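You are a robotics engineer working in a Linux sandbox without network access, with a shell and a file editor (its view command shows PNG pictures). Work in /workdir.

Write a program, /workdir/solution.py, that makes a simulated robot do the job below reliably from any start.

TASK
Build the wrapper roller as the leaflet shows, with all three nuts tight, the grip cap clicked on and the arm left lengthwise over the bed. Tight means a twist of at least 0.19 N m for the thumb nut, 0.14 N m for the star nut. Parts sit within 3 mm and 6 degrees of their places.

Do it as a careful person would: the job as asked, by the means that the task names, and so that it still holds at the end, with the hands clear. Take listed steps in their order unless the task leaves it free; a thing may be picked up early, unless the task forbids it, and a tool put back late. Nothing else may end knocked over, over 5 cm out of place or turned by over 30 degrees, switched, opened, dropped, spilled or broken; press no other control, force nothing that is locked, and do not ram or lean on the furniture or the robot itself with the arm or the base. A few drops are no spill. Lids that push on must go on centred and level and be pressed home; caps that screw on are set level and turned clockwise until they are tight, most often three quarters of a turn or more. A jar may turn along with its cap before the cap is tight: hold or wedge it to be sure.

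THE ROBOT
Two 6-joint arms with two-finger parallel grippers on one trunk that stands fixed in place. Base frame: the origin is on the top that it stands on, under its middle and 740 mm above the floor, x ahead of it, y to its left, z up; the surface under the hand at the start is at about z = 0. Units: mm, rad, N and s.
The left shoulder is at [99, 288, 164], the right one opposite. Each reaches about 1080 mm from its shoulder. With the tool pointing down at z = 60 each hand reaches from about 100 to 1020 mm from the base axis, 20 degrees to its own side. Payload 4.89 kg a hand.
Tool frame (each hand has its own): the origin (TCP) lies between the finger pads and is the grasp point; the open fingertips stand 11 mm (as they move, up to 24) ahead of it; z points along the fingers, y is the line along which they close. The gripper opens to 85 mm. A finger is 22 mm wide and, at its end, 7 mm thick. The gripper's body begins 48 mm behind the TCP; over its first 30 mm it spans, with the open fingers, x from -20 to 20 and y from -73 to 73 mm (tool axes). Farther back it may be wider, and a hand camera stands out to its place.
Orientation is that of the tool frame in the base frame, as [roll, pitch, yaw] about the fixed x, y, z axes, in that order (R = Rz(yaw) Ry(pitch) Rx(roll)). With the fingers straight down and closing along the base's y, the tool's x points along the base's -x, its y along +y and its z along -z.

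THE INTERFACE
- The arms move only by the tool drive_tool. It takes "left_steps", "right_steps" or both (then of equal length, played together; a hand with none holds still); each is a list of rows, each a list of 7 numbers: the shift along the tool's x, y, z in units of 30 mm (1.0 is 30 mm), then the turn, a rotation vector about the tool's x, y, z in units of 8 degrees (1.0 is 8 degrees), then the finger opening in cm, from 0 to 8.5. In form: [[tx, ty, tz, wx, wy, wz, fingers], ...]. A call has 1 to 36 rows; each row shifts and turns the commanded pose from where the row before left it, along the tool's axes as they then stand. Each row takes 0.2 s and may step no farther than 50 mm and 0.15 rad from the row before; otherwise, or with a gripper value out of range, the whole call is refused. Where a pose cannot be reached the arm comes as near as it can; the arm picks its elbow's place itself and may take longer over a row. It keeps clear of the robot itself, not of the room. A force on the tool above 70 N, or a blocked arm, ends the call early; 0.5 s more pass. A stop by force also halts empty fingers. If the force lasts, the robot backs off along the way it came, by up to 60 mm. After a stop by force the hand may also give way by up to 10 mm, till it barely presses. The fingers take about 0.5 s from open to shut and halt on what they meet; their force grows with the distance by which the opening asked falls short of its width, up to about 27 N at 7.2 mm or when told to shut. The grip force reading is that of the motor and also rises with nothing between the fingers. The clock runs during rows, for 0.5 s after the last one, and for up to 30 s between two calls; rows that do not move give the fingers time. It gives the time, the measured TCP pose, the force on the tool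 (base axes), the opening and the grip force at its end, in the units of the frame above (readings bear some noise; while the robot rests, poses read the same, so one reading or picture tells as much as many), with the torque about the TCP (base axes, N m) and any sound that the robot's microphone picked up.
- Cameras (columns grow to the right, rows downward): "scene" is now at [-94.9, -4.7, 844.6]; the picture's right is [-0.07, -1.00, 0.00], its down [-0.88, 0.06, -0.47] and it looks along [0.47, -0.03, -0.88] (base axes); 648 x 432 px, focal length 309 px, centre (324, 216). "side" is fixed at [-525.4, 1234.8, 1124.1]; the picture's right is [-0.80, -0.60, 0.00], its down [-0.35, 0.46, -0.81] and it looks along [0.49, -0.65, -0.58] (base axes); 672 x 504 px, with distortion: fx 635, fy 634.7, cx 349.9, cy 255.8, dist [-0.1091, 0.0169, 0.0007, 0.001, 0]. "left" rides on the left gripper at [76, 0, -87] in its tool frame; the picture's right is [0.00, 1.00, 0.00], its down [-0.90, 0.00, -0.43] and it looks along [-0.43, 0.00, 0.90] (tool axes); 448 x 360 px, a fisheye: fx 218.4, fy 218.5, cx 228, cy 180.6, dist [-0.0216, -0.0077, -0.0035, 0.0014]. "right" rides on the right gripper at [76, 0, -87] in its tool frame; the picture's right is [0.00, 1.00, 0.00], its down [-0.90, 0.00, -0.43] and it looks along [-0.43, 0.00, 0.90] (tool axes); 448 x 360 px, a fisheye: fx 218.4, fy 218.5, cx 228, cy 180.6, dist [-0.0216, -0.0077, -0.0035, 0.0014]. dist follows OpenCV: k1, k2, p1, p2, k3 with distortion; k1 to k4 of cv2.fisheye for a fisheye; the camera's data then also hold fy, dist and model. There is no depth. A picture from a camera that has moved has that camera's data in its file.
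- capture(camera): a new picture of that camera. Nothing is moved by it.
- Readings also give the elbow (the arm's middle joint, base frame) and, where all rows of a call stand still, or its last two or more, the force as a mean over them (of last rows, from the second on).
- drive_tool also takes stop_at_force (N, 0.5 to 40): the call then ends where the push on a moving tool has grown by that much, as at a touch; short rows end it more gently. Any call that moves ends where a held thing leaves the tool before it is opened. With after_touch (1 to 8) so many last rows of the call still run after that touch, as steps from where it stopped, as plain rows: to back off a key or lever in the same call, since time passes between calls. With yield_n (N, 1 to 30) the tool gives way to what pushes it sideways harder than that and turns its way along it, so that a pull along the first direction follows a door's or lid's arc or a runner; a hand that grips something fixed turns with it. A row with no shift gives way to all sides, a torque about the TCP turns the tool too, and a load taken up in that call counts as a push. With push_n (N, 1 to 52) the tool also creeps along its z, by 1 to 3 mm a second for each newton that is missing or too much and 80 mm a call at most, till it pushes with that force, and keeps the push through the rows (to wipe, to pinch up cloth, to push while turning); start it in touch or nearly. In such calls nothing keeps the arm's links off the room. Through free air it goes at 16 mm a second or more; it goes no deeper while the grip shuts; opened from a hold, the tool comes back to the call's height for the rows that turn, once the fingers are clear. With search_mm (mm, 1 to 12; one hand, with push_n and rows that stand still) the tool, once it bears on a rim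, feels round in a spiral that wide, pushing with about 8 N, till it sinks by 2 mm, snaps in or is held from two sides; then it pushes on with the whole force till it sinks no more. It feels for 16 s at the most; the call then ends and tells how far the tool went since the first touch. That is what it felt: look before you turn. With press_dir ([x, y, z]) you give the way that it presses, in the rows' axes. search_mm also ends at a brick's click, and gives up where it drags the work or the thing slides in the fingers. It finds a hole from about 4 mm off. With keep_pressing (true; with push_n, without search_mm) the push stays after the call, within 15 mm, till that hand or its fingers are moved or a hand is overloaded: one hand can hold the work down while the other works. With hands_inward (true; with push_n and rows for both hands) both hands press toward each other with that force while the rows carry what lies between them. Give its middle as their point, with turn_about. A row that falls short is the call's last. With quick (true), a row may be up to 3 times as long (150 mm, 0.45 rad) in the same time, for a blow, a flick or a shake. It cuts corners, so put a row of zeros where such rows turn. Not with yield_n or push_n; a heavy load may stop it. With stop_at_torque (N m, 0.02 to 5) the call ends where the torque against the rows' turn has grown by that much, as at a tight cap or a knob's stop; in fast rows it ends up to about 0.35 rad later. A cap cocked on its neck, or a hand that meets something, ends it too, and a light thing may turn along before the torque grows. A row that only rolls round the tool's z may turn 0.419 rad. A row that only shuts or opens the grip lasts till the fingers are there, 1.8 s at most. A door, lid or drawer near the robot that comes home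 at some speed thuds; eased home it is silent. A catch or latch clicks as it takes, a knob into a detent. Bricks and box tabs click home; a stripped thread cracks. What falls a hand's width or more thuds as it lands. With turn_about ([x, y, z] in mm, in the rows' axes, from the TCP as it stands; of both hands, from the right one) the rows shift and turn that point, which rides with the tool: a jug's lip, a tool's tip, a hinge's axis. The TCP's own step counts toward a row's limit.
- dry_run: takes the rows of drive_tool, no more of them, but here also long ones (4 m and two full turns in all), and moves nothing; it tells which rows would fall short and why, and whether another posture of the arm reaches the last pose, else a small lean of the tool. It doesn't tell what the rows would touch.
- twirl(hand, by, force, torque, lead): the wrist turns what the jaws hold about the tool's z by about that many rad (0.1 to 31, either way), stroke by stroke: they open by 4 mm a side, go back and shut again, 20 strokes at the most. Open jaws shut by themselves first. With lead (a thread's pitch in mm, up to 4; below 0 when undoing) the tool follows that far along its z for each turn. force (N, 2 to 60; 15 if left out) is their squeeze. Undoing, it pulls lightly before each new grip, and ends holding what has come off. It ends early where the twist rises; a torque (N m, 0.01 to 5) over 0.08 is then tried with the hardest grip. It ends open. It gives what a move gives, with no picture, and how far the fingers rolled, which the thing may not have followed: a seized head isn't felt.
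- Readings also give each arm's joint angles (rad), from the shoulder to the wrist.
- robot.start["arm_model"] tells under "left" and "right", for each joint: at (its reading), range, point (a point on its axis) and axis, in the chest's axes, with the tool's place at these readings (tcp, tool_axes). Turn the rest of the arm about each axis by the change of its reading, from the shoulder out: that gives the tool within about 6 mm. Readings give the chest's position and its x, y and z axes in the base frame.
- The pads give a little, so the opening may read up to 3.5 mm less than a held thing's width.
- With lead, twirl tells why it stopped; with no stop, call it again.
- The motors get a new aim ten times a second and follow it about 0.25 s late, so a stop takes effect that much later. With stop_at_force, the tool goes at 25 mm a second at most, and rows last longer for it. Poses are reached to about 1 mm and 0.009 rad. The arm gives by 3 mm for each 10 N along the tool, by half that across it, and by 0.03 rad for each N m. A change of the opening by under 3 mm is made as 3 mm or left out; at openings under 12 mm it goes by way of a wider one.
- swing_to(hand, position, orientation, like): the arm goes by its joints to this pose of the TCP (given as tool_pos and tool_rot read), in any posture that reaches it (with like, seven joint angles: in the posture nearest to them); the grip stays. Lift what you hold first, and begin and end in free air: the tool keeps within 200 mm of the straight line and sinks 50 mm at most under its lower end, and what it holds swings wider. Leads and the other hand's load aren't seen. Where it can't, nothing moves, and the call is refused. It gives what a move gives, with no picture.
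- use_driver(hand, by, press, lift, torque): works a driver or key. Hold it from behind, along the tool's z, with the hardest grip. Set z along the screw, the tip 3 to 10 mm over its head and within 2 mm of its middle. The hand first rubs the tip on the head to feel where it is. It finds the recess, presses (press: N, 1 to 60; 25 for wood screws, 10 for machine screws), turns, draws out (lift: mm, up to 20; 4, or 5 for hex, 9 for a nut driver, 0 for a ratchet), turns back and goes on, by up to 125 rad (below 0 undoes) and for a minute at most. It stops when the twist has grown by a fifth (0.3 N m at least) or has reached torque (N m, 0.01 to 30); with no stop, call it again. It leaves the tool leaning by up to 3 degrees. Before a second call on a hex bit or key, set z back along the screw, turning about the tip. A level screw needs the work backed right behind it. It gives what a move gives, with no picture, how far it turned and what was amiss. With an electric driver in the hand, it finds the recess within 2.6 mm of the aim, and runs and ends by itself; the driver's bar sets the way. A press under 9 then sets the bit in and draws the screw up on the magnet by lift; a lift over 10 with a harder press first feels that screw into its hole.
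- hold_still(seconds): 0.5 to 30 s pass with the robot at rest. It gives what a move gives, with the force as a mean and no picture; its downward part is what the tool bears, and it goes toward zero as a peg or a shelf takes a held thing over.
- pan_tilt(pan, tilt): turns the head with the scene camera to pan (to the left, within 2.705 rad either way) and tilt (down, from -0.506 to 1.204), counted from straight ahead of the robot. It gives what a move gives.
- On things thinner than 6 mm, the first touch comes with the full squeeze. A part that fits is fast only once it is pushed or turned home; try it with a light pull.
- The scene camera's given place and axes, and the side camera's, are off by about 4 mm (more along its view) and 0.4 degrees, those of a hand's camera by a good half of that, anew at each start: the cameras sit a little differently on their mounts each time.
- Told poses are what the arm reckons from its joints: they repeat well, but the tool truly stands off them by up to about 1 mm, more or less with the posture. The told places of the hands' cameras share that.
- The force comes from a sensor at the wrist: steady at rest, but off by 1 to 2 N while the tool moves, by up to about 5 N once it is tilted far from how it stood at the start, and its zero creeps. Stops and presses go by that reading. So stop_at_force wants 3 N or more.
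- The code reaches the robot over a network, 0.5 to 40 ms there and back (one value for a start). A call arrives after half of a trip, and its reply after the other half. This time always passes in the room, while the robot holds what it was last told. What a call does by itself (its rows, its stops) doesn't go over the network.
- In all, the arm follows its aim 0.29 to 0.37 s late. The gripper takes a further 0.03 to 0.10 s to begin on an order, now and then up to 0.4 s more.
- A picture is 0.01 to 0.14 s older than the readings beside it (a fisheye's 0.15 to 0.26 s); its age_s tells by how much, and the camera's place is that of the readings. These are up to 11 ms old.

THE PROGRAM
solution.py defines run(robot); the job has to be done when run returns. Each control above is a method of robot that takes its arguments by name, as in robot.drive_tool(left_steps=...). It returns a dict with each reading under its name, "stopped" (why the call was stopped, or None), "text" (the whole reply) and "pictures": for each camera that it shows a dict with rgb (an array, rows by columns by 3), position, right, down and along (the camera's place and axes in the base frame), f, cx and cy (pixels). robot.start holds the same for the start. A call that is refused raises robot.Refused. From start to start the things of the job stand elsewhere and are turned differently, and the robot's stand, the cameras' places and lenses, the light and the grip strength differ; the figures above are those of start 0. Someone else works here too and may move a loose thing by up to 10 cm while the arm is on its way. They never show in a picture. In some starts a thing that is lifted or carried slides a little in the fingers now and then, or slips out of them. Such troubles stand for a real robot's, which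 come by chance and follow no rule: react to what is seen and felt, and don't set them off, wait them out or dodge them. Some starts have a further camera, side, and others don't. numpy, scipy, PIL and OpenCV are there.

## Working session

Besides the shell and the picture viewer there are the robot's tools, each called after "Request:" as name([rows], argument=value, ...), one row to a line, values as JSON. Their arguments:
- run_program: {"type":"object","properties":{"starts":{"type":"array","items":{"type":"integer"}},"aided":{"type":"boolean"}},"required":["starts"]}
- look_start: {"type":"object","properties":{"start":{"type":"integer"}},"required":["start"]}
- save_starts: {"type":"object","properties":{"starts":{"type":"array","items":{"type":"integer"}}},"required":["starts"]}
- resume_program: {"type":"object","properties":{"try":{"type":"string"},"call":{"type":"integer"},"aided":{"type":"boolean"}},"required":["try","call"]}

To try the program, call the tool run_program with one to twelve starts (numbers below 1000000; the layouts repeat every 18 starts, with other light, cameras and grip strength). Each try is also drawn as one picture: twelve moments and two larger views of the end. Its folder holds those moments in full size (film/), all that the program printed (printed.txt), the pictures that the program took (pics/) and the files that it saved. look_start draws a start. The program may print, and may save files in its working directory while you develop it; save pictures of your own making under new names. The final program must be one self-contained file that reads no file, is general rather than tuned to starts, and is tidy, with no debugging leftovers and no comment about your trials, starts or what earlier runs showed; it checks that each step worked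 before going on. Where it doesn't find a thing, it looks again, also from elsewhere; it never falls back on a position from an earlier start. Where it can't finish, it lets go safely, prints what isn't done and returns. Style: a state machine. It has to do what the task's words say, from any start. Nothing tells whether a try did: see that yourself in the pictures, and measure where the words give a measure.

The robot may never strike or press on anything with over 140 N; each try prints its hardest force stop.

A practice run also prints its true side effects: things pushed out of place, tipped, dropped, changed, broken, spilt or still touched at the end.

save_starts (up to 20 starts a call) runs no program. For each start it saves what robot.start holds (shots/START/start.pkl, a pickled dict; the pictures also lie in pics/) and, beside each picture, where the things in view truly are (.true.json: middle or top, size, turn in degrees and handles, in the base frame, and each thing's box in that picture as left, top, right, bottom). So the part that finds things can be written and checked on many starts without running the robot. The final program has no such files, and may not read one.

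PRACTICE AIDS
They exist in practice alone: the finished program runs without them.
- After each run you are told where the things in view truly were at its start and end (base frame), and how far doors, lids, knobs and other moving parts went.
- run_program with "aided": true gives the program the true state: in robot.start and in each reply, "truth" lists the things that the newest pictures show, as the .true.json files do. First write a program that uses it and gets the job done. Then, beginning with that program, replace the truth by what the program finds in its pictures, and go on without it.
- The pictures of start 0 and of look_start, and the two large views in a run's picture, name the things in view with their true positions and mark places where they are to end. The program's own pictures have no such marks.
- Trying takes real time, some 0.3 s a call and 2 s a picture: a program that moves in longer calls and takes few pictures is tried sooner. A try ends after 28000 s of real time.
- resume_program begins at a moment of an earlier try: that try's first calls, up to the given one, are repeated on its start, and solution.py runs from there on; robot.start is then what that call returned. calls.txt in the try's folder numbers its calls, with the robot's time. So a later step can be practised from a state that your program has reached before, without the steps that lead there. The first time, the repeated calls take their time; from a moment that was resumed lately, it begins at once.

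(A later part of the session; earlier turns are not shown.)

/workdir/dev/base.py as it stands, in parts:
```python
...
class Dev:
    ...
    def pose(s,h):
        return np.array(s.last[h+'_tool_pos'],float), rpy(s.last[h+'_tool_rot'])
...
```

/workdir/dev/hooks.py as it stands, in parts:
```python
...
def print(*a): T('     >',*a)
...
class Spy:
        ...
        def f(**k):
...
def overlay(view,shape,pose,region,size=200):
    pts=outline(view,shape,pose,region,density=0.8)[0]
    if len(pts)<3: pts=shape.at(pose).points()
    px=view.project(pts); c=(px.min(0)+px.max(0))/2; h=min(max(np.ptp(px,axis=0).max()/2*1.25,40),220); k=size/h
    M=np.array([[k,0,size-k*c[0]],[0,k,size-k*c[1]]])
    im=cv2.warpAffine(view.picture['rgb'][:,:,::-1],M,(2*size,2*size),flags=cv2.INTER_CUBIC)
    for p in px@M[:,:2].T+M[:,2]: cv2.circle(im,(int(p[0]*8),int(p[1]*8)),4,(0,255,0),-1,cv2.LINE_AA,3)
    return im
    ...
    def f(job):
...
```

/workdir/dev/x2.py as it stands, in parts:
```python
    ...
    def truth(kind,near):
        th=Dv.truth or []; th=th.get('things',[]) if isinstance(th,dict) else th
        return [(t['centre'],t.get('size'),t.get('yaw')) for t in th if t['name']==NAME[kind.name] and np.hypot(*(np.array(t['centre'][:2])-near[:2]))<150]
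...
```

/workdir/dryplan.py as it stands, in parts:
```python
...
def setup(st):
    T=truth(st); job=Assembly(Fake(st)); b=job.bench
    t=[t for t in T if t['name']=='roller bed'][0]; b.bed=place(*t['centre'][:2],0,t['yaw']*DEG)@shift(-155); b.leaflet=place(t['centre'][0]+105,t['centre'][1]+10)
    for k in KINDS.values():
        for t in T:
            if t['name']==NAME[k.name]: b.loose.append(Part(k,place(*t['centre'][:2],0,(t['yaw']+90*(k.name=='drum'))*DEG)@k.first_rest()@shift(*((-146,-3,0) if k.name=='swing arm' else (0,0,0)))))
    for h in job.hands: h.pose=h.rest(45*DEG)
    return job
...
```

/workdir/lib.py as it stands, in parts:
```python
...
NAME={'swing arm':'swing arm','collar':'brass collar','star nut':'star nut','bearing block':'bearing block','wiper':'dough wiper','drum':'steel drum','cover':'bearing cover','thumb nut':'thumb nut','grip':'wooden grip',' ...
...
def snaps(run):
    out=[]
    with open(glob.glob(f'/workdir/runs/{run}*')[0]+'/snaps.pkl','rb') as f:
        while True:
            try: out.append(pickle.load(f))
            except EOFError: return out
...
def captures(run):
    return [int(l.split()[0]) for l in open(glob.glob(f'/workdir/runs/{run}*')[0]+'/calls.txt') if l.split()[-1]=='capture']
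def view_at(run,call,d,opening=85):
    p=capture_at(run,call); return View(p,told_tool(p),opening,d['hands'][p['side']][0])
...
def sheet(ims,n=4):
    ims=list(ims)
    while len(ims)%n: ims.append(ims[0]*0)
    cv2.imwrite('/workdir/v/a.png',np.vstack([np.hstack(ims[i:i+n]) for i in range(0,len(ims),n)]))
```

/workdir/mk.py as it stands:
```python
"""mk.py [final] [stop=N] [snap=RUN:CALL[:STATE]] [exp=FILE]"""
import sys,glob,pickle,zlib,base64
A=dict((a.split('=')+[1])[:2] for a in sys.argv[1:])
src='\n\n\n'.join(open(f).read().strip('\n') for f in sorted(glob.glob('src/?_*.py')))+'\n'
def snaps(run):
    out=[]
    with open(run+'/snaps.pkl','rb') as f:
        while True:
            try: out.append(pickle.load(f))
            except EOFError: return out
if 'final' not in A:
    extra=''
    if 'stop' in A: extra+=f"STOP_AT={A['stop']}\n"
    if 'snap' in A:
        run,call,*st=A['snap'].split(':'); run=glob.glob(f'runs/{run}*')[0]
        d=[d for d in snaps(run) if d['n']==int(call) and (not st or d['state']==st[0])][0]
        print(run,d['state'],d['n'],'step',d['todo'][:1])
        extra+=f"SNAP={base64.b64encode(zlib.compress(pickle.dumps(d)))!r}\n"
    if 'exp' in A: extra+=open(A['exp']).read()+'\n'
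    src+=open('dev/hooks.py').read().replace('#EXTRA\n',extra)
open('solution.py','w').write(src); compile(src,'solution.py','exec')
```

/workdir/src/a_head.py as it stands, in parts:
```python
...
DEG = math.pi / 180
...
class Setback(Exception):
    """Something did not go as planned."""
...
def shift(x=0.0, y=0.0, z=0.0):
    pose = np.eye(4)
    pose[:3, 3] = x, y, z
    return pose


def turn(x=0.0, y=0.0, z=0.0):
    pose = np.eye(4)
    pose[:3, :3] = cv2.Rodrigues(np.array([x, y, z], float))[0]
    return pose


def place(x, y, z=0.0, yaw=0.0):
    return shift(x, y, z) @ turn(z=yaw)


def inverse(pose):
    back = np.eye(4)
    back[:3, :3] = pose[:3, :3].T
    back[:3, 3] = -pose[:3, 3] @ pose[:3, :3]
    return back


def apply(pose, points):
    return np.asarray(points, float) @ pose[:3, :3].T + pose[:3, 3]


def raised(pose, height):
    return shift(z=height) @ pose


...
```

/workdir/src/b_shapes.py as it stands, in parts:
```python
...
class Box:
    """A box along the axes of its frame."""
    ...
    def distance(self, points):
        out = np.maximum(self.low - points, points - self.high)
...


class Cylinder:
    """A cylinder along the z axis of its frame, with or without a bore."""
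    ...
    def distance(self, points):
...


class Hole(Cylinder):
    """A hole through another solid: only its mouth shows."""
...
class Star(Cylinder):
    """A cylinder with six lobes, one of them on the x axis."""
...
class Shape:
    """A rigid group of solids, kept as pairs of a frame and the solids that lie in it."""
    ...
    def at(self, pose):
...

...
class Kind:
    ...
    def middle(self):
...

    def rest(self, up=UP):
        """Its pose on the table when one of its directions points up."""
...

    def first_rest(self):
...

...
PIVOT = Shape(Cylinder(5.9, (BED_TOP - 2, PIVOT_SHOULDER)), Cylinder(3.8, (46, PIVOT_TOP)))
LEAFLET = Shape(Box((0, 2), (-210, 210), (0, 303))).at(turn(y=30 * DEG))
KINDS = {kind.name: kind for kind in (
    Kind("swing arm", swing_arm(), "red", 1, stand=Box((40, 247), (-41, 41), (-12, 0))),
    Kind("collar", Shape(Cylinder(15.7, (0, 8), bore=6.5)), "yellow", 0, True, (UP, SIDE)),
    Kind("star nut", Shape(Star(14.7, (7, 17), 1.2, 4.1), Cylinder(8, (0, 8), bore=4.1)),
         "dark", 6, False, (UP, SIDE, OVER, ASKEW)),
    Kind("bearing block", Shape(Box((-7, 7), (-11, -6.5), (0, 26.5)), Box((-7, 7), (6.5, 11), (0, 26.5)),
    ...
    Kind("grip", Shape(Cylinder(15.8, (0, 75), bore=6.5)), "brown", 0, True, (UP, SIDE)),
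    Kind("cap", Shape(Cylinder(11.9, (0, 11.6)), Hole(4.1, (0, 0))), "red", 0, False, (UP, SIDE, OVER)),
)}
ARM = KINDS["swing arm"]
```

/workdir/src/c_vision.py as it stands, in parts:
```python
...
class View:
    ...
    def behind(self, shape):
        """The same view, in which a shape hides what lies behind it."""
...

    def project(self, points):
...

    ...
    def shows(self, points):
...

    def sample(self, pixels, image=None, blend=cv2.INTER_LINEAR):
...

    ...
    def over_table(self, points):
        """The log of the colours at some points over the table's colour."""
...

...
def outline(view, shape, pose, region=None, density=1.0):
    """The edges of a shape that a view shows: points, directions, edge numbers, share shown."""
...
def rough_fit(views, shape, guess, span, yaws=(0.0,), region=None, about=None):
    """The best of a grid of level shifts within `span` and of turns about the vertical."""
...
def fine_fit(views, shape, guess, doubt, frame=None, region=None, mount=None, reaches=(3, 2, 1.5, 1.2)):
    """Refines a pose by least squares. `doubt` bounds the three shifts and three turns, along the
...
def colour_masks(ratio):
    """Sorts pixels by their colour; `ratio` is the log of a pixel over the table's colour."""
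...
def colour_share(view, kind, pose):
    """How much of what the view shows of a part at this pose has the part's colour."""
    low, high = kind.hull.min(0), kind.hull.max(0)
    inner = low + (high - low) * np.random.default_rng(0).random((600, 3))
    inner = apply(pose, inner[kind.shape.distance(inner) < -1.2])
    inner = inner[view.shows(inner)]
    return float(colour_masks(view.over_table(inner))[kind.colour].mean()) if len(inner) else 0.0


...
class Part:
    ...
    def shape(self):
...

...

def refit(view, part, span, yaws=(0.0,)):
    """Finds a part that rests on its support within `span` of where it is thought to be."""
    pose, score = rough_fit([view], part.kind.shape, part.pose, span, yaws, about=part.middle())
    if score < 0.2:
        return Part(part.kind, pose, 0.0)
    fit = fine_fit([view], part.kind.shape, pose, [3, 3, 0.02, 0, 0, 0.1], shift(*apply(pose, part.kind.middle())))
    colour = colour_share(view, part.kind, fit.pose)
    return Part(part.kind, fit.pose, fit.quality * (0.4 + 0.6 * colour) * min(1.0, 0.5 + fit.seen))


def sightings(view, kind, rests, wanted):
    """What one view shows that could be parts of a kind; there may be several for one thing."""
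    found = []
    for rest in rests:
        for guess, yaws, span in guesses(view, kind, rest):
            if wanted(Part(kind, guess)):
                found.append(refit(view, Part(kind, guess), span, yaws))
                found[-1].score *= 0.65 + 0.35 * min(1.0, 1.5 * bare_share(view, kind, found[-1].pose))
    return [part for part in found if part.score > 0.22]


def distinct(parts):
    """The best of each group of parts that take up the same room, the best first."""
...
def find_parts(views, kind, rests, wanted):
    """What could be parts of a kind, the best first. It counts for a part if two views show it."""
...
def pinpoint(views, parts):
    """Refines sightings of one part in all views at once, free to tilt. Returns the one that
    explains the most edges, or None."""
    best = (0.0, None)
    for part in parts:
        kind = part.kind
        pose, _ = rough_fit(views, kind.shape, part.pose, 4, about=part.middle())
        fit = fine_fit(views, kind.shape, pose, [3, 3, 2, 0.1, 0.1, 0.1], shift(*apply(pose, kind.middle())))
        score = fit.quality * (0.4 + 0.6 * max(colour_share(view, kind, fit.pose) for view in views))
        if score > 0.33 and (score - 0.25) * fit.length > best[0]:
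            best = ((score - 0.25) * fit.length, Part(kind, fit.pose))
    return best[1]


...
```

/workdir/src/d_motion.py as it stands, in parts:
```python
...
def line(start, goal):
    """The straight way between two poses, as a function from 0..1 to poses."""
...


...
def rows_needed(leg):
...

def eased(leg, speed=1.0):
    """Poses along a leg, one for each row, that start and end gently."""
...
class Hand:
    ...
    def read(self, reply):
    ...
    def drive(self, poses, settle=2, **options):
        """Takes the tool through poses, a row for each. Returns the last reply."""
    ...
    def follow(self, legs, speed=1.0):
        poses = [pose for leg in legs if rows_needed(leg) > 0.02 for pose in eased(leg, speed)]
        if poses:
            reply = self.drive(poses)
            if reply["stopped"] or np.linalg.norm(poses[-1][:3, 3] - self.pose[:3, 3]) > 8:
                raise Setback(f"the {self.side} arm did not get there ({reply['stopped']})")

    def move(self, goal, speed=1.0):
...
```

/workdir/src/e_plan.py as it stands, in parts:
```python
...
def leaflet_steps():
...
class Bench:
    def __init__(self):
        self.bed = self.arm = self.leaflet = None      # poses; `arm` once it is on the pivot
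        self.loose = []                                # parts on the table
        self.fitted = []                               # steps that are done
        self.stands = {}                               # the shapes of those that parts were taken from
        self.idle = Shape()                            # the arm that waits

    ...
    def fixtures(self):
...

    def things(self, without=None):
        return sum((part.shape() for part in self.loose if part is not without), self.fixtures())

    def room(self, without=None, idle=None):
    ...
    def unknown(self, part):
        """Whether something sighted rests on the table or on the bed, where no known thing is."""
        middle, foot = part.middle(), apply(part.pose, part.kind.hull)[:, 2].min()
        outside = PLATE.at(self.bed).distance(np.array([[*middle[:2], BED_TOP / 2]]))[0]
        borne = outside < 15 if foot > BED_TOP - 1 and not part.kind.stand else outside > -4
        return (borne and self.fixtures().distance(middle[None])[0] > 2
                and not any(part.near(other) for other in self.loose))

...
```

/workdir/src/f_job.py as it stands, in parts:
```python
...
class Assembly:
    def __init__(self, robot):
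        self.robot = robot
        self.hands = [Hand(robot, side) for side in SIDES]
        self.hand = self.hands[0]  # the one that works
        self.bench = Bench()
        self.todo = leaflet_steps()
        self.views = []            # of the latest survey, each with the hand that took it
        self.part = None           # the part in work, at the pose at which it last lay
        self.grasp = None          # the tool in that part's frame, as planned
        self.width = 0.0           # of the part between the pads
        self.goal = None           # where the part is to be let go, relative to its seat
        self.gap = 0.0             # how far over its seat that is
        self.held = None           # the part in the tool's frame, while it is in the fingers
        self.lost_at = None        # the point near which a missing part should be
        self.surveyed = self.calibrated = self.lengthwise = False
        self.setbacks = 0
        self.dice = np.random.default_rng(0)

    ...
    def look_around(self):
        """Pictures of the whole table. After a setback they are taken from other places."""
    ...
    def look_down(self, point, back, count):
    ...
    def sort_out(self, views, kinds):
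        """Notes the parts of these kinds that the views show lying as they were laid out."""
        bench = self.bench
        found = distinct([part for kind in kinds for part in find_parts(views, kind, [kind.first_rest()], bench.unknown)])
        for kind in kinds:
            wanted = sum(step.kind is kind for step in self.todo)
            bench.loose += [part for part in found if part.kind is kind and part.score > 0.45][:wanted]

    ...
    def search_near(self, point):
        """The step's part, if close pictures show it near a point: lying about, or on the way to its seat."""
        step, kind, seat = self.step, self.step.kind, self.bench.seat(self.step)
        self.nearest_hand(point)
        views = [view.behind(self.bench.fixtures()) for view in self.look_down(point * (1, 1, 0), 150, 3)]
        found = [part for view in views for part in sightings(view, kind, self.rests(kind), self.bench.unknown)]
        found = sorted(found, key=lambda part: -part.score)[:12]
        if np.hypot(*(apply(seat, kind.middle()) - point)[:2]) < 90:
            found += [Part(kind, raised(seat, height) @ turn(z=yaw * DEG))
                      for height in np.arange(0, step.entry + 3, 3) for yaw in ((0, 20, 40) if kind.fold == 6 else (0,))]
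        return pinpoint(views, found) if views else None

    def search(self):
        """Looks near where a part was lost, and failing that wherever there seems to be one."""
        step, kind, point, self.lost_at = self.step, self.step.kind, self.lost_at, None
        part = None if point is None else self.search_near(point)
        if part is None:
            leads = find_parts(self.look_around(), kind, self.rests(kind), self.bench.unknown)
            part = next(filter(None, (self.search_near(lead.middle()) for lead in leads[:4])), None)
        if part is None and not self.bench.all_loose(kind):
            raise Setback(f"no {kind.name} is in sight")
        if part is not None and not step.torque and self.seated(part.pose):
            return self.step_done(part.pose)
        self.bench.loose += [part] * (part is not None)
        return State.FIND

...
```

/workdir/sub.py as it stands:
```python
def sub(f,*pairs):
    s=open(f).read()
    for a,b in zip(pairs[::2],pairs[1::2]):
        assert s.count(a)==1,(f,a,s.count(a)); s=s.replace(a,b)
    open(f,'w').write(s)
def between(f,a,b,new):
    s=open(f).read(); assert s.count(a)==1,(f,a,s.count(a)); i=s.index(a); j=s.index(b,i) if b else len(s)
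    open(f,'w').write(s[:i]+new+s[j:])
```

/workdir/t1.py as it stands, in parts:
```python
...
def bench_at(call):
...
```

```bash
cd /workdir && python3 - <<'E'
from t1 import *
d,b=bench_at(188)
views=[view_at(run,c,d,o) for c,o in ((188,85),(191,85),(194,85),(198,46))]
for r in (8.5,9,9.5):
  for z in (3,4,5,6):
    sh=Shape(Star(14.7,(z,17),1.2,4.1),Cylinder(r,(0,z+1),bore=4.1))
    best=max((fine_fit(views,sh,rough_fit(views,sh,place(265.5,-311.5,17,y*DEG)@turn(x=math.pi),3)[0],[2,2,.5,.01,.01,.1]) for y in range(0,60,10)),key=lambda f:f.quality)
    print(r,z,round(best.quality,3),best.pose[:3,3])
E
cat ev2.py | head -50; grep -n "SEARCH\|pinpoint" runs/029_start2[04]/trace.txt runs/031_start21/trace.txt | head -40; python3 -c "
from lib import *
print(captures('029_start24')[-30:]); print(captures('031_start21'))"
```

```text
8.5 3 0.609 [ 266.38 -312.15   16.09]
8.5 4 0.64 [ 266.26 -312.5    16.14]
8.5 5 0.639 [ 266.2  -312.93   16.37]
8.5 6 0.599 [ 266.58 -312.27   16.53]
9 3 0.598 [ 266.35 -312.07   16.26]
9 4 0.63 [ 266.22 -312.35   16.32]
9 5 0.632 [ 266.21 -312.71   16.49]
9 6 0.603 [ 266.6  -312.21   16.67]
9.5 3 0.585 [ 266.15 -311.95   16.49]
9.5 4 0.614 [ 266.17 -312.23   16.54]
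9.5 5 0.614 [ 266.19 -312.41   16.81]
9.5 6 0.6 [ 266.49 -312.44   16.9 ]
from ev1 import *
np.set_printoptions(suppress=True)
ims=[]
for f in sys.argv[1:]:
    st=int(f.split('start')[1].split('/')[0]); V=views_of(pickle.load(open(f+'/log.pkl','rb'))); T=truth(st)
    t0=time.time(); bed=find_bed(V); t1=time.time(); lf=find_leaflet(V,bed); t2=time.time()
    b=[t for t in T if t['name']=='roller bed'][0]
    print(st,'bed',None if bed is None else (apply(bed,[155,0,0]).round(1),round(yaw_of(bed)/DEG,1)),b['centre'],b['yaw'],'leaflet',None if lf is None else (lf[:2,3],round(yaw_of(lf)/DEG)),round(t1-t0,1),round(t2-t1,1))
    v=min(V,key=lambda v:np.hypot(*(v.eye[:2]-[300,lf[1,3]])))
    im=v.picture['rgb'].copy()
    for p in v.project(LEAFLET.at(lf).points()): cv2.circle(im,p.astype(int),1,(255,0,0),-1)
    for p in v.project((PLATE+PIVOT).at(bed).points()): cv2.circle(im,p.astype(int),0,(0,255,0),-1)
    ims.append(im[:,:,::-1])
    taken=PLATE.at(bed)+LEAFLET.at(lf)
    for k in []:
        P=find_parts(V,k,k.rests[:1],lambda p: taken.distance(p.middle()[None])[0]>20)
        out=[]
        for p in P[:k.count+2]:
            d=min(np.hypot(*(p.middle()[:2]-t['centre'][:2])) for t in T if t['name']==NAME[k.name])
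            out.append(f'{p.score:.2f}'+('' if d<13 else f'F({p.middle()[0]:.0f},{p.middle()[1]:.0f})'))
        print('   ',k.name,*out,end=';')
    print(round(time.time()-t2,1))
cv2.imwrite('v/a.png',np.vstack([np.hstack(ims[:3]),np.hstack(ims[3:])]))
runs/029_start24/trace.txt:264:248   528 SEARCH
runs/031_start21/trace.txt:25:143   229 SEARCH
runs/031_start21/trace.txt:26:152   246    pinpoint 3 12 ('thumb nut', array([ 226.37, -239.35,    6.58]), array([-0.05, -0.07,  1.  ]))
runs/031_start21/trace.txt:64:185   304 SEARCH
runs/031_start21/trace.txt:65:194   321    pinpoint 3 12 ('star nut', array([ 265.66, -311.61,   10.03]), array([ 0.  , -0.11, -0.99]))
runs/031_start21/trace.txt:94:217   360 SEARCH
runs/031_start21/trace.txt:95:226   374    pinpoint 3 4 None
runs/031_start21/trace.txt:96:275   448    pinpoint 3 11 ('star nut', array([ 203.01, -146.04,    8.43]), array([0.03, 0.  , 1.  ]))
runs/031_start21/trace.txt:133:311   523 SEARCH
runs/031_start21/trace.txt:162:348   548    pinpoint 2 6 ('cap', array([239.65, 393.42,   6.64]), array([-0.01,  0.02, -1.  ]))
runs/031_start21/trace.txt:177:357   560 SEARCH
runs/031_start21/trace.txt:206:392   577    pinpoint 2 6 ('cap', array([239.8 , 393.49,   6.99]), array([-0.01,  0.03, -1.  ]))
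runs/031_start21/trace.txt:277:459   694 SEARCH
runs/031_start21/trace.txt:289:482   722    pinpoint 3 8 ('collar', array([191.46, 295.08,   4.34]), array([ 0.06, -0.  ,  1.  ]))
runs/031_start21/trace.txt:331:524   806 SEARCH
runs/031_start21/trace.txt:332:533   822    pinpoint 3 11 ('bearing block', array([228.97,  97.14,   7.64]), array([ 1.  , -0.02,  0.05]))
runs/031_start21/trace.txt:386:581   896 SEARCH
runs/031_start21/trace.txt:387:590   909    pinpoint 3 11 ('grip', array([433.75, 435.99,  15.34]), array([ 1.  , -0.  ,  0.02]))
[104, 107, 127, 130, 134, 137, 142, 146, 150, 154, 192, 196, 200, 203, 211, 215, 219, 222, 227, 230, 234, 238, 243, 246, 251, 254, 257, 261, 265, 270]
[5, 8, 11, 14, 17, 20, 24, 27, 30, 33, 36, 39, 42, 45, 48, 51, 54, 57, 61, 64, 67, 70, 73, 76, 79, 83, 86, 91, 95, 97, 101, 104, 119, 125, 129, 146, 149, 152, 156, 160, 172, 176, 188, 191, 194, 198, 202, 214, 220, 223, 226, 231, 234, 237, 240, 243, 246, 251, 254, 257, 260, 263, 266, 269, 272, 275, 282, 286, 302, 306, 345, 348, 352, 389, 392, 396, 400, 412, 416, 429, 433, 450, 454, 468, 475, 482, 492, 496, 512, 516, 527, 530, 533, 537, 541, 553, 557, 569, 573, 584, 587, 590, 594, 598]
```

```bash
cd /workdir && python3 - <<'E'
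exec(open('sub.py').read())
sub('src/b_shapes.py','Hole(4.1, (0, 0))','Hole(4.3, (0, 0))','Star(14.7, (7, 17), 1.2, 4.1), Cylinder(8, (0, 8), bore=4.1)','Star(14.7, (5, 17), 1.2, 4.1), Cylinder(8.6, (0, 6), bore=4.1)',
'''LEAFLET = Shape(Box((0, 2), (-210, 210), (0, 303))).at(turn(y=30 * DEG))
''','''LEAFLET = Shape(Box((0, 2), (-210, 210), (0, 303))).at(turn(y=30 * DEG))
SURROUNDINGS = Shape(Box((-340, 300), (540, 1500), (0, 60)), Box((-30, 300), (730, 1500), (0, 290)),
                     Box((-540, 300), (-1500, -600), (0, 40)), Box((-480, 300), (-1500, -690), (0, 130)),
                     Box((215, 400), (-1500, 1500), (0, 900)))    # of the leaflet: other work places, the wall
''')
sub('src/c_vision.py','''    explains the most edges, or None."""''','''    fits best, a long outline counting for more than a short one, or None."""''',
'''        if score > 0.33 and (score - 0.25) * fit.length > best[0]:
            best = ((score - 0.25) * fit.length, Part(kind, fit.pose))''','''        if score > 0.38 and score * fit.length ** 0.25 > best[0]:
            best = (score * fit.length ** 0.25, Part(kind, fit.pose))''')
sub('src/e_plan.py','''    def __init__(self):
        self.bed = self.arm''','''    def __init__(self, hands):
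        self.feet = Shape(*[Cylinder(68, (0, 220), hand.shoulder[:2]) for hand in hands])
        self.bed = self.arm''',
'''        return sum((part.shape() for part in self.loose if part is not without), self.fixtures())
''','''        around = Shape() if self.bed is None else SURROUNDINGS.at(self.leaflet)
        return sum((part.shape() for part in self.loose if part is not without), self.fixtures() + around)
''',
'''        return (borne and self.fixtures().distance(middle[None])[0] > 2
''','''        taken = self.fixtures() + self.feet + SURROUNDINGS.at(self.leaflet)
        return (borne and taken.distance(middle[None])[0] > 2
''')
sub('src/f_job.py','self.bench = Bench()','self.bench = Bench(self.hands)',
'''        views = [view.behind(self.bench.fixtures()) for view in self.look_down(point * (1, 1, 0), 150, 3)]
''','''        hiding = self.bench.fixtures() + self.bench.feet
        views = [view.behind(hiding) for view in self.look_down(point * (1, 1, 0), 150, 3)]
''')
sub('src/d_motion.py','''        poses = [pose for leg in legs if rows_needed(leg) > 0.02 for pose in eased(leg, speed)]
        if poses:
            reply = self.drive(poses)
            if reply["stopped"] or np.linalg.norm(poses[-1][:3, 3] - self.pose[:3, 3]) > 8:
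                raise Setback(f"the {self.side} arm did not get there ({reply['stopped']})")
''','''        """Goes along legs. If the arm meets something, it goes back a little of the way it came."""
        poses = [self.pose] + [pose for leg in legs if rows_needed(leg) > 0.02 for pose in eased(leg, speed)]
        stopped = poses[1:] and self.drive(poses[1:])["stopped"]
        misses = [np.linalg.norm((pose - self.pose)[:3, 3]) + 100 * abs(pose - self.pose)[:3, :3].max() for pose in poses]
        if stopped:
            reached = int(np.argmin(misses))
            self.drive(eased(line(self.pose, poses[max(0, reached - 2)]), 0.5))
        if stopped or misses[-1] > 12:
            raise Setback(f"the {self.side} arm did not get there")
''')
E
cat > t1.py <<'E'
from lib import *
class H:
    def __init__(s,y): s.shoulder=np.array([99,y,164.])
def bench_at(run,call):
    d=[d for d in snaps(run) if d['n']<=call][-1]; b=Bench([H(288),H(-288)]); b.bed,b.arm,b.leaflet=d['bed'],d['arm'],d['leaflet']
    b.loose=[Part(KINDS[k],p,s) for k,p,s in d['loose']]; steps=leaflet_steps(); b.fitted=[steps[i] for i in d['fitted']]
    b.stands={k:Shape(KINDS[k].stand).at(v) for k,v in d.get('stands',{}).items()}; return d,b
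def test(run,calls,name,op=85,verbose=0):
    d,b=bench_at(run,calls[0]); kind=KINDS[name]; t0=time.time()
    views=[view_at(run,c,d,op).behind(b.fixtures()+b.feet) for c in calls]
    rests=[raised(kind.rest(up),h) for up in kind.ups for h in (0,10)]
    found=sorted([p for v in views for p in sightings(v,kind,rests,b.unknown)],key=lambda p:-p.score)[:12]
    rows=[]
    for part in found:
        pose,_=rough_fit(views,kind.shape,part.pose,4,about=part.middle())
        fit=fine_fit(views,kind.shape,pose,[3,3,2,.1,.1,.1],shift(*apply(pose,kind.middle())))
        col=max(colour_share(v,kind,fit.pose) for v in views); sc=fit.quality*(.4+.6*col)
        rows.append((sc*fit.length**.25,sc,fit.length,apply(fit.pose,kind.middle()),fit.pose[2,:3]))
    rows.sort(key=lambda r:-r[0]); print(name,calls,round(time.time()-t0,1))
    other=[r for r in rows if np.linalg.norm(r[3]-rows[0][3])>6 or r[4]@rows[0][4]<.8]
    for r in rows[:1]+other[:1]: print(f'    {r[0]:.2f} {r[1]:.2f} {r[2]:.0f}',r[3].round(),r[4].round(2))
if __name__=='__main__':
    R='031_start21'
    test(R,[345,348],'cap'); test(R,[389,392],'cap'); test(R,[429],'cap',39); test(R,[412],'cap',39)
    test(R,[188,191,194],'star nut'); test(R,[220,223,226],'star nut'); test(R,[269,272,275],'star nut')
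    test(R,[146,149,152],'thumb nut'); test(R,[468,475,482],'collar'); test(R,[527,530,533],'bearing block'); test(R,[584,587,590],'grip')
    test('029_start24',[251,254,257],'collar')
E
python3 t1.py; grep -n "  fit\|=====\|!!" runs/029_start24/trace.txt | tail -12 | cut -c1-170
```

```text
cap [345, 348] 0.4
    2.18 0.89 36 [239. 393.   6.] [-0.  0.  1.]
    1.93 0.71 53 [239. 393.   6.] [ 0.  0. -1.]
cap [389, 392] 0.4
    2.15 0.88 35 [239. 393.   6.] [-0. -0.  1.]
    1.97 0.73 53 [239. 393.   6.] [ 0. -0. -1.]
cap [429] 0.1
cap [412] 0.0
star nut [188, 191, 194] 3.9
    3.08 0.79 232 [ 266. -312.    8.] [ 0.02 -0.07 -1.  ]
    2.22 0.63 157 [ 265. -310.    6.] [ 0.   -0.06  1.  ]
star nut [220, 223, 226] 3.0
    2.85 0.77 186 [ 203. -147.    9.] [-0.01  0.01  1.  ]
    1.97 0.53 194 [ 204. -152.   11.] [ 0.6  -0.01  0.8 ]
star nut [269, 272, 275] 4.5
    2.75 0.75 186 [ 203. -147.    8.] [ 0.03 -0.    1.  ]
    1.59 0.49 110 [  2. -64.  13.] [ 0.69 -0.02  0.73]
thumb nut [146, 149, 152] 5.4
    3.01 0.78 223 [ 227. -240.    6.] [-0.07 -0.07  1.  ]
    2.41 0.62 230 [ 224. -241.    8.] [ 0.56 -0.01  0.83]
collar [468, 475, 482] 0.6
    2.61 0.77 133 [190. 295.   5.] [0.01 0.01 1.  ]
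bearing block [527, 530, 533] 1.7
    2.95 0.68 364 [228.  97.   8.] [ 1.   -0.03  0.05]
    2.13 0.49 351 [227.  98.  16.] [0.04 1.   0.08]
grip [584, 587, 590] 0.7
    3.65 0.83 385 [433. 436.  15.] [ 1.    0.   -0.01]
collar [251, 254, 257] 0.5
286:270   575    fit 63 shows_seated q=0.80 seen=0.88 d= [ 0.05  0.1   0.3  -0.   -0.01 -0.01] at [365.32  -1.37  30.82] 90.1
288:270   575 ===== 8 inner cover
289:270   575   !! Setback the right arm has no clear way
294:272   578   !! Setback the right arm did not get there (None)
299:274   580   !! Setback the right arm did not get there (None)
304:276   583   !! Setback the right arm did not get there (None)
309:278   585   !! Setback the right arm did not get there (None)
314:280   588   !! Setback the right arm did not get there (None)
319:282   590   !! Setback the right arm did not get there (None)
324:284   592   !! Setback the right arm did not get there (None)
329:286   594   !! Setback the right arm did not get there (None)
334:286   594   !! Setback the right arm has no clear way
```

```bash
cd /workdir && sed -i 's/Cylinder(68, (0, 220), hand.shoulder/Cylinder(66, (0, 120), hand.shoulder/' src/e_plan.py && cat > det.py <<'E'
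# first sorting out of the parts on recorded surveys
from t1 import *
for run in sys.argv[1:]:
    S=[d for d in snaps(run) if d['job'].get('calibrated')]
    if not S: continue
    d=S[0]; _,b=bench_at(run,d['n']); b.loose=[p for p in b.loose if p.kind is ARM]; st=int(run.split('start')[1]); T=truth(st); t0=time.time()
    views=[view_at(run,c,d) for c in captures(run)[:12]]
    kinds=[k for k in KINDS.values() if k is not ARM]
    found=distinct([p for k in kinds for p in find_parts(views,k,[k.first_rest()],b.unknown)]); out=[]
    for k in kinds:
        n=sum(s.kind is k for s in leaflet_steps()); o=k.name[:5]+':'
        for p in [p for p in found if p.kind is k][:n+1]:
            e=min(np.hypot(*(p.middle()[:2]-t['centre'][:2])) for t in T if t['name']==NAME[k.name])
            o+=f' {p.score:.2f}'+('' if e<13 else 'F')
        out.append(o)
    print(run,' | '.join(out),round(time.time()-t0),flush=True)
E
nproc; (python3 det.py 029_start19 029_start20 029_start21 029_start23 029_start24 > v/det.txt &) ; python3 dryplan.py 0 1 2 3 4 5 6 7 8 > v/d1.txt & python3 dryplan.py 9 10 11 12 13 14 15 16 17 > v/d2.txt; wait; cat v/det.txt v/d1.txt v/d2.txt
```

```text
2Traceback (most recent call last):
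  File "/workdir/dryplan.py", line 46, in <module>
    if one(job,out) is not None: advance(job)
       ~~~^^^^^^^^^
  File "/workdir/dryplan.py", line 20, in one
    while job.plan() is State.PLAN: pass
          ~~~~~~~~^^
  File "<string>", line 1691, in plan
AttributeError: 'NoneType' object has no attribute 'pose'
Traceback (most recent call last):
  File "/workdir/dryplan.py", line 46, in <module>
    if one(job,out) is not None: advance(job)
       ~~~^^^^^^^^^
  File "/workdir/dryplan.py", line 20, in one
    while job.plan() is State.PLAN: pass
          ~~~~~~~~^^
  File "<string>", line 1691, in plan
AttributeError: 'NoneType' object has no attribute 'pose'
```

```bash
cd /workdir && sed -i 's/    for h in job.hands: h.pose=h.rest(45\*DEG)/    job.surveyed=job.calibrated=True\n    for h in job.hands: h.pose=h.rest(45*DEG)/' dryplan.py; sleep 60; cat v/det.txt; python3 dryplan.py 0 1 2 3 4 5 6 7 8 > v/d1.txt & python3 dryplan.py 9 10 11 12 13 14 15 16 17 > v/d2.txt; wait; cat v/det.txt v/d1.txt v/d2.txt
```

```text
029_start19 colla: 0.82 0.78 0.76 0.25F | star : 0.73 0.44F | beari: 0.75 0.69 0.28F | wiper: 0.85 | drum: 0.70 0.49F | cover: 0.79 0.77 0.47F | thumb: 0.80 0.78 0.44F | grip: 0.73 | cap: 0.84 0.30F 8
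029_start20 colla: 0.85 0.56 | star : 0.75 0.45F | beari: 0.84 0.74 0.33F | wiper: 0.91 | drum: 0.65 0.51F | cover: 0.86 0.75 0.50F | thumb: 0.80 0.78 0.51F | grip: 0.81 0.26F | cap: 0.85 0.27F 8
029_start21 colla: 0.85 0.81 0.78 | star : 0.78 0.48F | beari: 0.80 0.67 | wiper: 0.92 | drum: 0.70 0.55F | cover: 0.88 0.87 0.51F | thumb: 0.84 0.83 0.53F | grip: 0.76 | cap: 0.85 0.33F 10
029_start23 colla: 0.83 0.73 0.72 0.24F | star : 0.80 0.50F | beari: 0.79 0.73 | wiper: 0.93 | drum: 0.71 0.57F | cover: 0.89 0.87 0.53F | thumb: 0.83 0.81 0.52F | grip: 0.85 | cap: 0.85 9
029_start24 colla: 0.84 0.83 0.80 | star : 0.78 0.46F | beari: 0.72 0.63 0.34F | wiper: 0.90 | drum: 0.59 0.59F | cover: 0.81 0.55 0.49F | thumb: 0.82 0.80 0.45F | grip: 0.88 0.31F | cap: 0.86 0.44F 8
029_start19 colla: 0.82 0.78 0.76 0.25F | star : 0.73 0.44F | beari: 0.75 0.69 0.28F | wiper: 0.85 | drum: 0.70 0.49F | cover: 0.79 0.77 0.47F | thumb: 0.80 0.78 0.44F | grip: 0.73 | cap: 0.84 0.30F 8
029_start20 colla: 0.85 0.56 | star : 0.75 0.45F | beari: 0.84 0.74 0.33F | wiper: 0.91 | drum: 0.65 0.51F | cover: 0.86 0.75 0.50F | thumb: 0.80 0.78 0.51F | grip: 0.81 0.26F | cap: 0.85 0.27F 8
029_start21 colla: 0.85 0.81 0.78 | star : 0.78 0.48F | beari: 0.80 0.67 | wiper: 0.92 | drum: 0.70 0.55F | cover: 0.88 0.87 0.51F | thumb: 0.84 0.83 0.53F | grip: 0.76 | cap: 0.85 0.33F 10
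029_start23 colla: 0.83 0.73 0.72 0.24F | star : 0.80 0.50F | beari: 0.79 0.73 | wiper: 0.93 | drum: 0.71 0.57F | cover: 0.89 0.87 0.53F | thumb: 0.83 0.81 0.52F | grip: 0.85 | cap: 0.85 9
029_start24 colla: 0.84 0.83 0.80 | star : 0.78 0.46F | beari: 0.72 0.63 0.34F | wiper: 0.90 | drum: 0.59 0.59F | cover: 0.81 0.55 0.49F | thumb: 0.82 0.80 0.45F | grip: 0.88 0.31F | cap: 0.86 0.44F 8
0 o6 o6 l l l l* l32 l32 r15 rg8 l l15 r r l25 l r* 7
1 i6 i6 l r l r l32 r32 r rg8 l35 r* l r15> r r25 l r* 8
2 o6 o6 r* r l15 r l32 l32 l* rg18 l l r r l25 l r* 8
3 i6 i6 l15 l l r l32 l32 r rg8 l r* r r l25 l r* 7
4 o6 o4 l l l r l32 l32 l* rg8 l l l r l25 l l15 8
5 i6 i6 l l l15 r l32 r32* l* rg8 l l r r l25 l l 7
6 i6 o6 l15 l l r l32 l32 r rg8 l l r r l25 l r* 8
7 i6 i5 l l l r l32 l32 l* rg8 l l r r l25 l r* 8
8 i6 i5 l l l r l32 l32 r rg8 l l r r r25* l l 7
9 i6 i6 l15 l l l* l32 l32 r15 rg8 l r* r r r25 l l 7
10 o6 o6 l l r* r l32 l32 l* rg8 r* l r r l25 l l 7
11 i6 i6 r15 l*> r r r r32 r32 r rg18 r r r r15> r r25 r r* 9
12 i6 i5 r15 l l15 r l32 l32 l* rg8 l l r r l25 r* l 9
13 i6 i6 l l l r l32 l32 r15 rg8 l l r r l25 l r 8
14 i6 i3o6 l l* l15 r25> l l32 l32 r15 rg18 r* l l* l15*> l l25 l r15* 16
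15 i6 i6 r l*> r r r r32 r32 r rg24 r r r r r25 r r* 8
16 i6 i6 l l l r15> r l32 l32 l* rg8 l r* r r r25 l r 7
17 o6 o6 l l r* r l32 l32 l* rg8 l l l r l25 l l 7
```

```bash
cd /workdir && cat > t2.py <<'E'
from t1 import *
ims=[]
for run in ('029_start21','029_start23','029_start24'):
    d=[d for d in snaps(run) if d['job'].get('calibrated')][0]; _,b=bench_at(run,d['n']); b.loose=[p for p in b.loose if p.kind is ARM]
    views=[view_at(run,c,d) for c in captures(run)[:12]]
    for name,n in (('drum',1),('cover',2),('thumb nut',2)):
        k=KINDS[name]; seen=[(p,v) for v in views for p in distinct(sightings(v,k,[k.first_rest()],b.unknown))]
        F=find_parts(views,k,[k.first_rest()],b.unknown)
        for p in F[n-1:n+1] if name!='thumb nut' and (name=='drum' or run[-1]=='4') else F[n:n+1]:
            q,v=max(((q,v) for q,v in seen if np.linalg.norm(q.middle()-p.middle())<10),key=lambda t:t[0].score)
            ims.append(overlay(v,k.shape,q.pose,size=130,text=f'{name} {p.score:.2f} {p.middle()[:2].round()}'))
sheet(ims,5)
E
python3 t2.py
```

```text
(no output)
```

View /workdir/v/a.png

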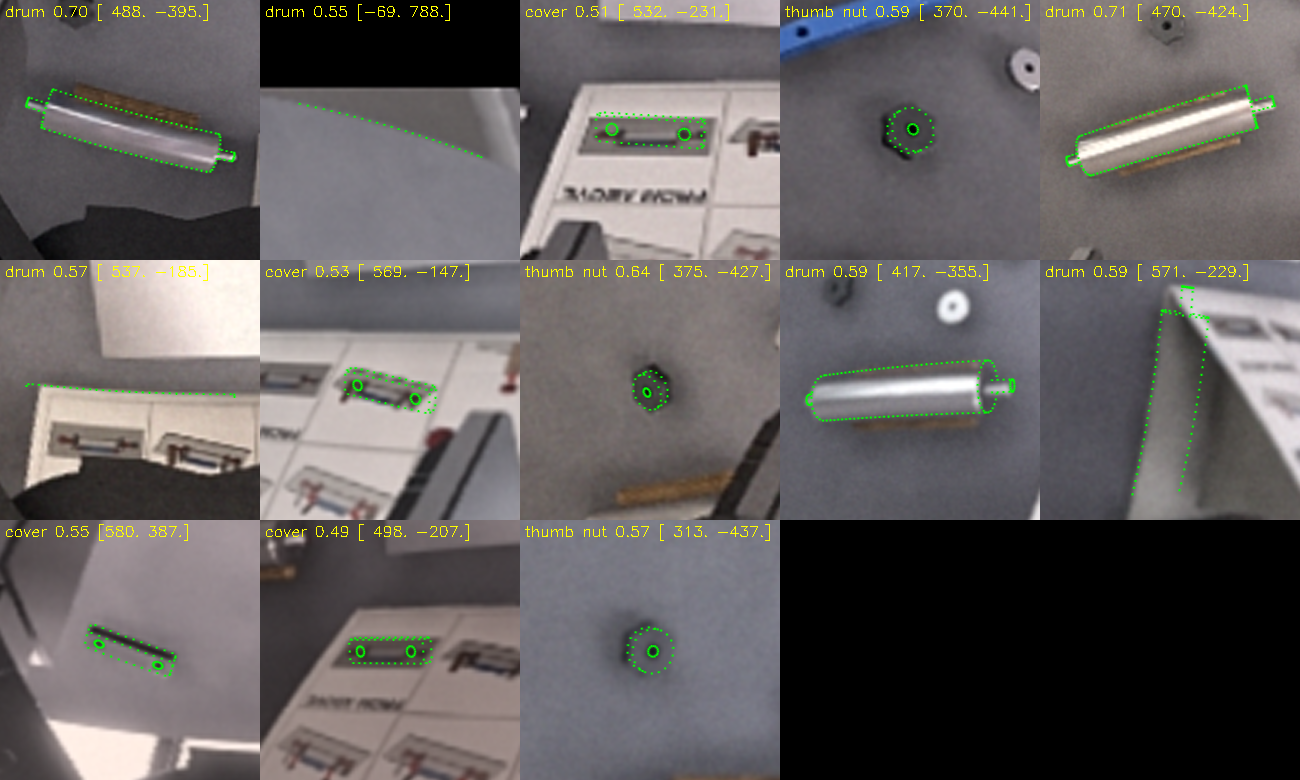

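```bash
cd /workdir && grep -h " pick q=" runs/029*/trace.txt | sed 's/.*seen=\([0-9.]*\).*/\1/' | sort | head -5 | tr '\n' ' '; python3 - <<'E'
exec(open('sub.py').read())
sub('src/b_shapes.py','''SURROUNDINGS = Shape(Box((-340, 300), (540, 1500), (0, 60)), Box((-30, 300), (730, 1500), (0, 290)),
                     Box((-540, 300), (-1500, -600), (0, 40)), Box((-480, 300), (-1500, -690), (0, 130)),
                     Box((215, 400), (-1500, 1500), (0, 900)))    # of the leaflet: other work places, the wall
''','''SURROUNDINGS = Shape(              # of the leaflet: its prop, the wall, and the work places on both sides
    Box((30, 215), (-215, 215), (0, 50)), Box((215, 400), (-1500, 1500), (0, 900)),
    Box((-340, 300), (540, 1500), (0, 60)), Box((-30, 300), (730, 1500), (0, 290)),
    Box((-540, 300), (-1500, -600), (0, 40)), Box((-480, 300), (-1500, -690), (0, 130)))
''')
sub('src/c_vision.py','min(1.0, 0.5 + fit.seen)','min(1.0, 1.5 * fit.seen)')
sub('src/e_plan.py','''    def things(self, without=None):''','''    def masked(self, views):
        """The same views, in which known things hide what lies behind them."""
        return [view.behind(self.fixtures() + self.feet) for view in views]

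    def things(self, without=None):''')
sub('src/f_job.py','''        hiding = self.bench.fixtures() + self.bench.feet
        views = [view.behind(hiding) for view in self.look_down(point * (1, 1, 0), 150, 3)]
''','''        views = self.bench.masked(self.look_down(point * (1, 1, 0), 150, 3))
''','''        bench = self.bench
        found = distinct(''','''        bench, views = self.bench, self.bench.masked(views)
        found = distinct(''','find_parts(self.look_around(), kind,','find_parts(self.bench.masked(self.look_around()), kind,')
E
sed -i 's/views=\[view_at(run,c,d) for c in captures(run)\[:12\]\]/views=b.masked([view_at(run,c,d) for c in captures(run)[:12]])/' det.py; python3 det.py 029_start19 029_start20 029_start21 029_start23 029_start24
```

```text
0.25 0.29 0.30 0.30 0.31 029_start19 colla: 0.82 0.78 0.76 0.25F | star : 0.73 0.44F | beari: 0.75 0.69 0.28F | wiper: 0.85 | drum: 0.70 0.40F | cover: 0.79 0.77 0.39F | thumb: 0.80 0.78 0.30F | grip: 0.73 | cap: 0.84 9
029_start20 colla: 0.86 0.43 | star : 0.75 0.45F | beari: 0.84 0.74 | wiper: 0.91 | drum: 0.65 0.50F | cover: 0.86 0.72 0.37F | thumb: 0.80 0.78 0.45F | grip: 0.81 0.26F | cap: 0.85 9
029_start21 colla: 0.81 0.78 0.75 0.26F | star : 0.82 0.45F | beari: 0.72 0.67 | wiper: 0.92 | drum: 0.70 0.46F | cover: 0.86 0.86 0.41F | thumb: 0.84 0.83 0.30F | grip: 0.76 | cap: 0.85 9
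029_start23 colla: 0.83 0.73 0.73 | star : 0.80 0.46F | beari: 0.79 0.73 | wiper: 0.93 | drum: 0.71 0.46F | cover: 0.89 0.87 0.46F | thumb: 0.83 0.80 0.40F | grip: 0.85 | cap: 0.85 10
029_start24 colla: 0.84 0.83 0.80 | star : 0.78 0.44F | beari: 0.72 0.63 | wiper: 0.90 | drum: 0.59 0.51F | cover: 0.81 0.55 0.35F | thumb: 0.82 0.80 0.32F | grip: 0.88 | cap: 0.86 0.44F 9
```

```bash
cd /workdir && for f in runs/029*/trace.txt; do awk '/=====/{n=$5" "$6" "$7} / pick q=/{split($7,a,"="); if(a[2]<0.7) print n,$6,$7}' $f; done | sort | uniq -c | head -20; python3 - <<'E'
from t1 import *
run='029_start20'
d=[d for d in snaps(run) if d['job'].get('calibrated')][0]; _,b=bench_at(run,d['n']); b.loose=[p for p in b.loose if p.kind is ARM]
views=[view_at(run,c,d) for c in captures(run)[:12]]
k=KINDS['collar']; ims=[]
for t in truth(20):
    if t['name']=='brass collar':
        pose=place(*t['centre'][:2]); print(t['centre'],apply(inverse(b.leaflet),t['centre']))
        R=sorted(((refit(v,Part(k,pose),8),v) for v in b.masked(views) if v.shows(np.array([t['centre']],float))[0]),key=lambda r:-r[0].score)
        print([round(r.score,2) for r,v in R])
        for r,v in R[:2]: ims.append(overlay(v,k.shape,r.pose,size=130,text=f'{r.score:.2f}'))
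sheet(ims,3)
E
```

```text
      1 grip cap  q=0.74 seen=0.64
      1 grip cap  q=0.80 seen=0.63
      1 inner bearing block q=0.40 seen=0.31
      1 inner bearing block q=0.49 seen=0.25
      1 inner bearing block q=0.51 seen=0.42
      1 inner bearing block q=0.55 seen=0.37
      1 inner bearing block q=0.57 seen=0.34
      1 inner thumb nut q=0.54 seen=0.69
      1 inner thumb nut q=0.64 seen=0.68
      1 outer bearing block q=0.38 seen=0.29
      1 outer bearing block q=0.47 seen=0.33
      1 outer bearing block q=0.55 seen=0.37
      1 outer bearing block q=0.60 seen=0.33
      1 outer bearing block q=0.61 seen=0.41
      1 outer bearing block q=0.65 seen=0.33
      1 outer thumb nut q=0.43 seen=0.69
      1 swing arm  q=0.65 seen=0.37
      1 swing arm  q=0.70 seen=0.58
      1 swing arm  q=0.72 seen=0.32
      1 swing arm  q=0.72 seen=0.59
[135.0, 288.0, 4.0] [-392.  252.    4.]
[]
[644.0, 293.0, 4.0] [117. 257.   4.]
[0.38]
[386.0, 288.0, 4.0] [-141.  252.    4.]
[0.86, 0.83, 0.81, 0.76, 0.74, 0.64, 0.58, 0.49, 0.28]
```

View /workdir/v/a.png

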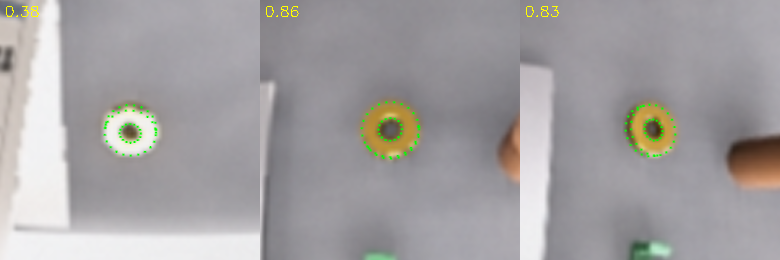

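```bash
cd /workdir && python3 - <<'E'
exec(open('sub.py').read())
sub('src/c_vision.py','''    """How much of what the view shows of a part at this pose has the part's colour."""''','''    """How much of what the view shows of a part at this pose has the part's colour. Glare counts half."""''',
'''    return float(colour_masks(view.over_table(inner))[kind.colour].mean()) if len(inner) else 0.0
''','''    if not len(inner):
        return 0.0
    glare = view.sample(view.project(inner)[None])[0].min(1) > 220
    return float(np.maximum(colour_masks(view.over_table(inner))[kind.colour], 0.5 * glare).mean())
''','def refit(view, part, span, yaws=(0.0,)):','def refit(view, part, span, yaws=(0.0,), shown=0.35):',
'''within `span` of where it is thought to be."""''','''within `span` of where it is thought to be. It counts
    for less if the view has less than `shown` of its outline."""''',
'min(1.0, 1.5 * fit.seen)','min(1.0, fit.seen / shown)','refit(view, Part(kind, guess), span, yaws)','refit(view, Part(kind, guess), span, yaws, 0.7)')
E
sed -i 's/H(288),H(-288)/H(422),H(-422)/' t1.py; python3 -c "
from dryplan import *
print([h.shoulder for h in setup(0).hands])"; python3 det.py 029_start20 029_start24; python3 t1.py; python3 mk.py
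```

```text
[array([ 60. , 420. , 164.1]), array([  60. , -420. ,  164.1])]
029_start20 colla: 0.86 0.84 0.47 | star : 0.75 0.41F | beari: 0.84 0.74 | wiper: 0.91 | drum: 0.65 0.50F | cover: 0.86 0.72 0.39F | thumb: 0.80 0.78 0.45F | grip: 0.81 0.26F | cap: 0.85 10
029_start24 colla: 0.84 0.83 0.80 | star : 0.78 0.44F | beari: 0.72 0.63 | wiper: 0.90 | drum: 0.59 0.51F | cover: 0.81 0.56 0.38F | thumb: 0.82 0.80 0.32F | grip: 0.88 | cap: 0.86 0.44F 9
cap [345, 348] 0.6
    2.84 0.91 94 [239. 393.   6.] [0.01 0.02 1.  ]
    2.53 0.76 125 [239. 393.   6.] [ 0.01  0.02 -1.  ]
cap [389, 392] 0.6
    2.86 0.92 93 [239. 393.   7.] [0.03 0.02 1.  ]
    2.58 0.77 126 [239. 393.   7.] [-0.02  0.02 -1.  ]
cap [429] 0.1
cap [412] 0.1
star nut [188, 191, 194] 3.6
    3.08 0.79 232 [ 266. -312.    8.] [ 0.02 -0.07 -1.  ]
    2.21 0.63 157 [ 265. -310.    6.] [ 0.   -0.06  1.  ]
star nut [220, 223, 226] 2.9
    2.85 0.77 186 [ 203. -147.    9.] [-0.01  0.01  1.  ]
    1.96 0.53 193 [ 204. -152.   11.] [ 0.6  -0.01  0.8 ]
star nut [269, 272, 275] 4.7
    2.76 0.75 186 [ 203. -147.    8.] [ 0.03 -0.01  1.  ]
    1.58 0.60 49 [-14. -45.  16.] [ 1.    0.   -0.03]
thumb nut [146, 149, 152] 5.0
    3.01 0.78 223 [ 227. -240.    6.] [-0.07 -0.07  1.  ]
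    2.41 0.62 230 [ 224. -241.    8.] [ 0.56 -0.01  0.83]
collar [468, 475, 482] 0.7
    2.95 0.78 209 [191. 295.   4.] [0.05 0.01 1.  ]
    1.18 0.31 202 [182. 305.  15.] [ 0.99 -0.    0.14]
bearing block [527, 530, 533] 1.7
    2.95 0.68 364 [228.  97.   8.] [ 1.   -0.03  0.05]
    2.12 0.49 350 [227.  98.  16.] [0.04 1.   0.08]
grip [584, 587, 590] 0.8
    3.65 0.83 385 [433. 436.  15.] [ 1.    0.   -0.01]
collar [251, 254, 257] 0.3
```

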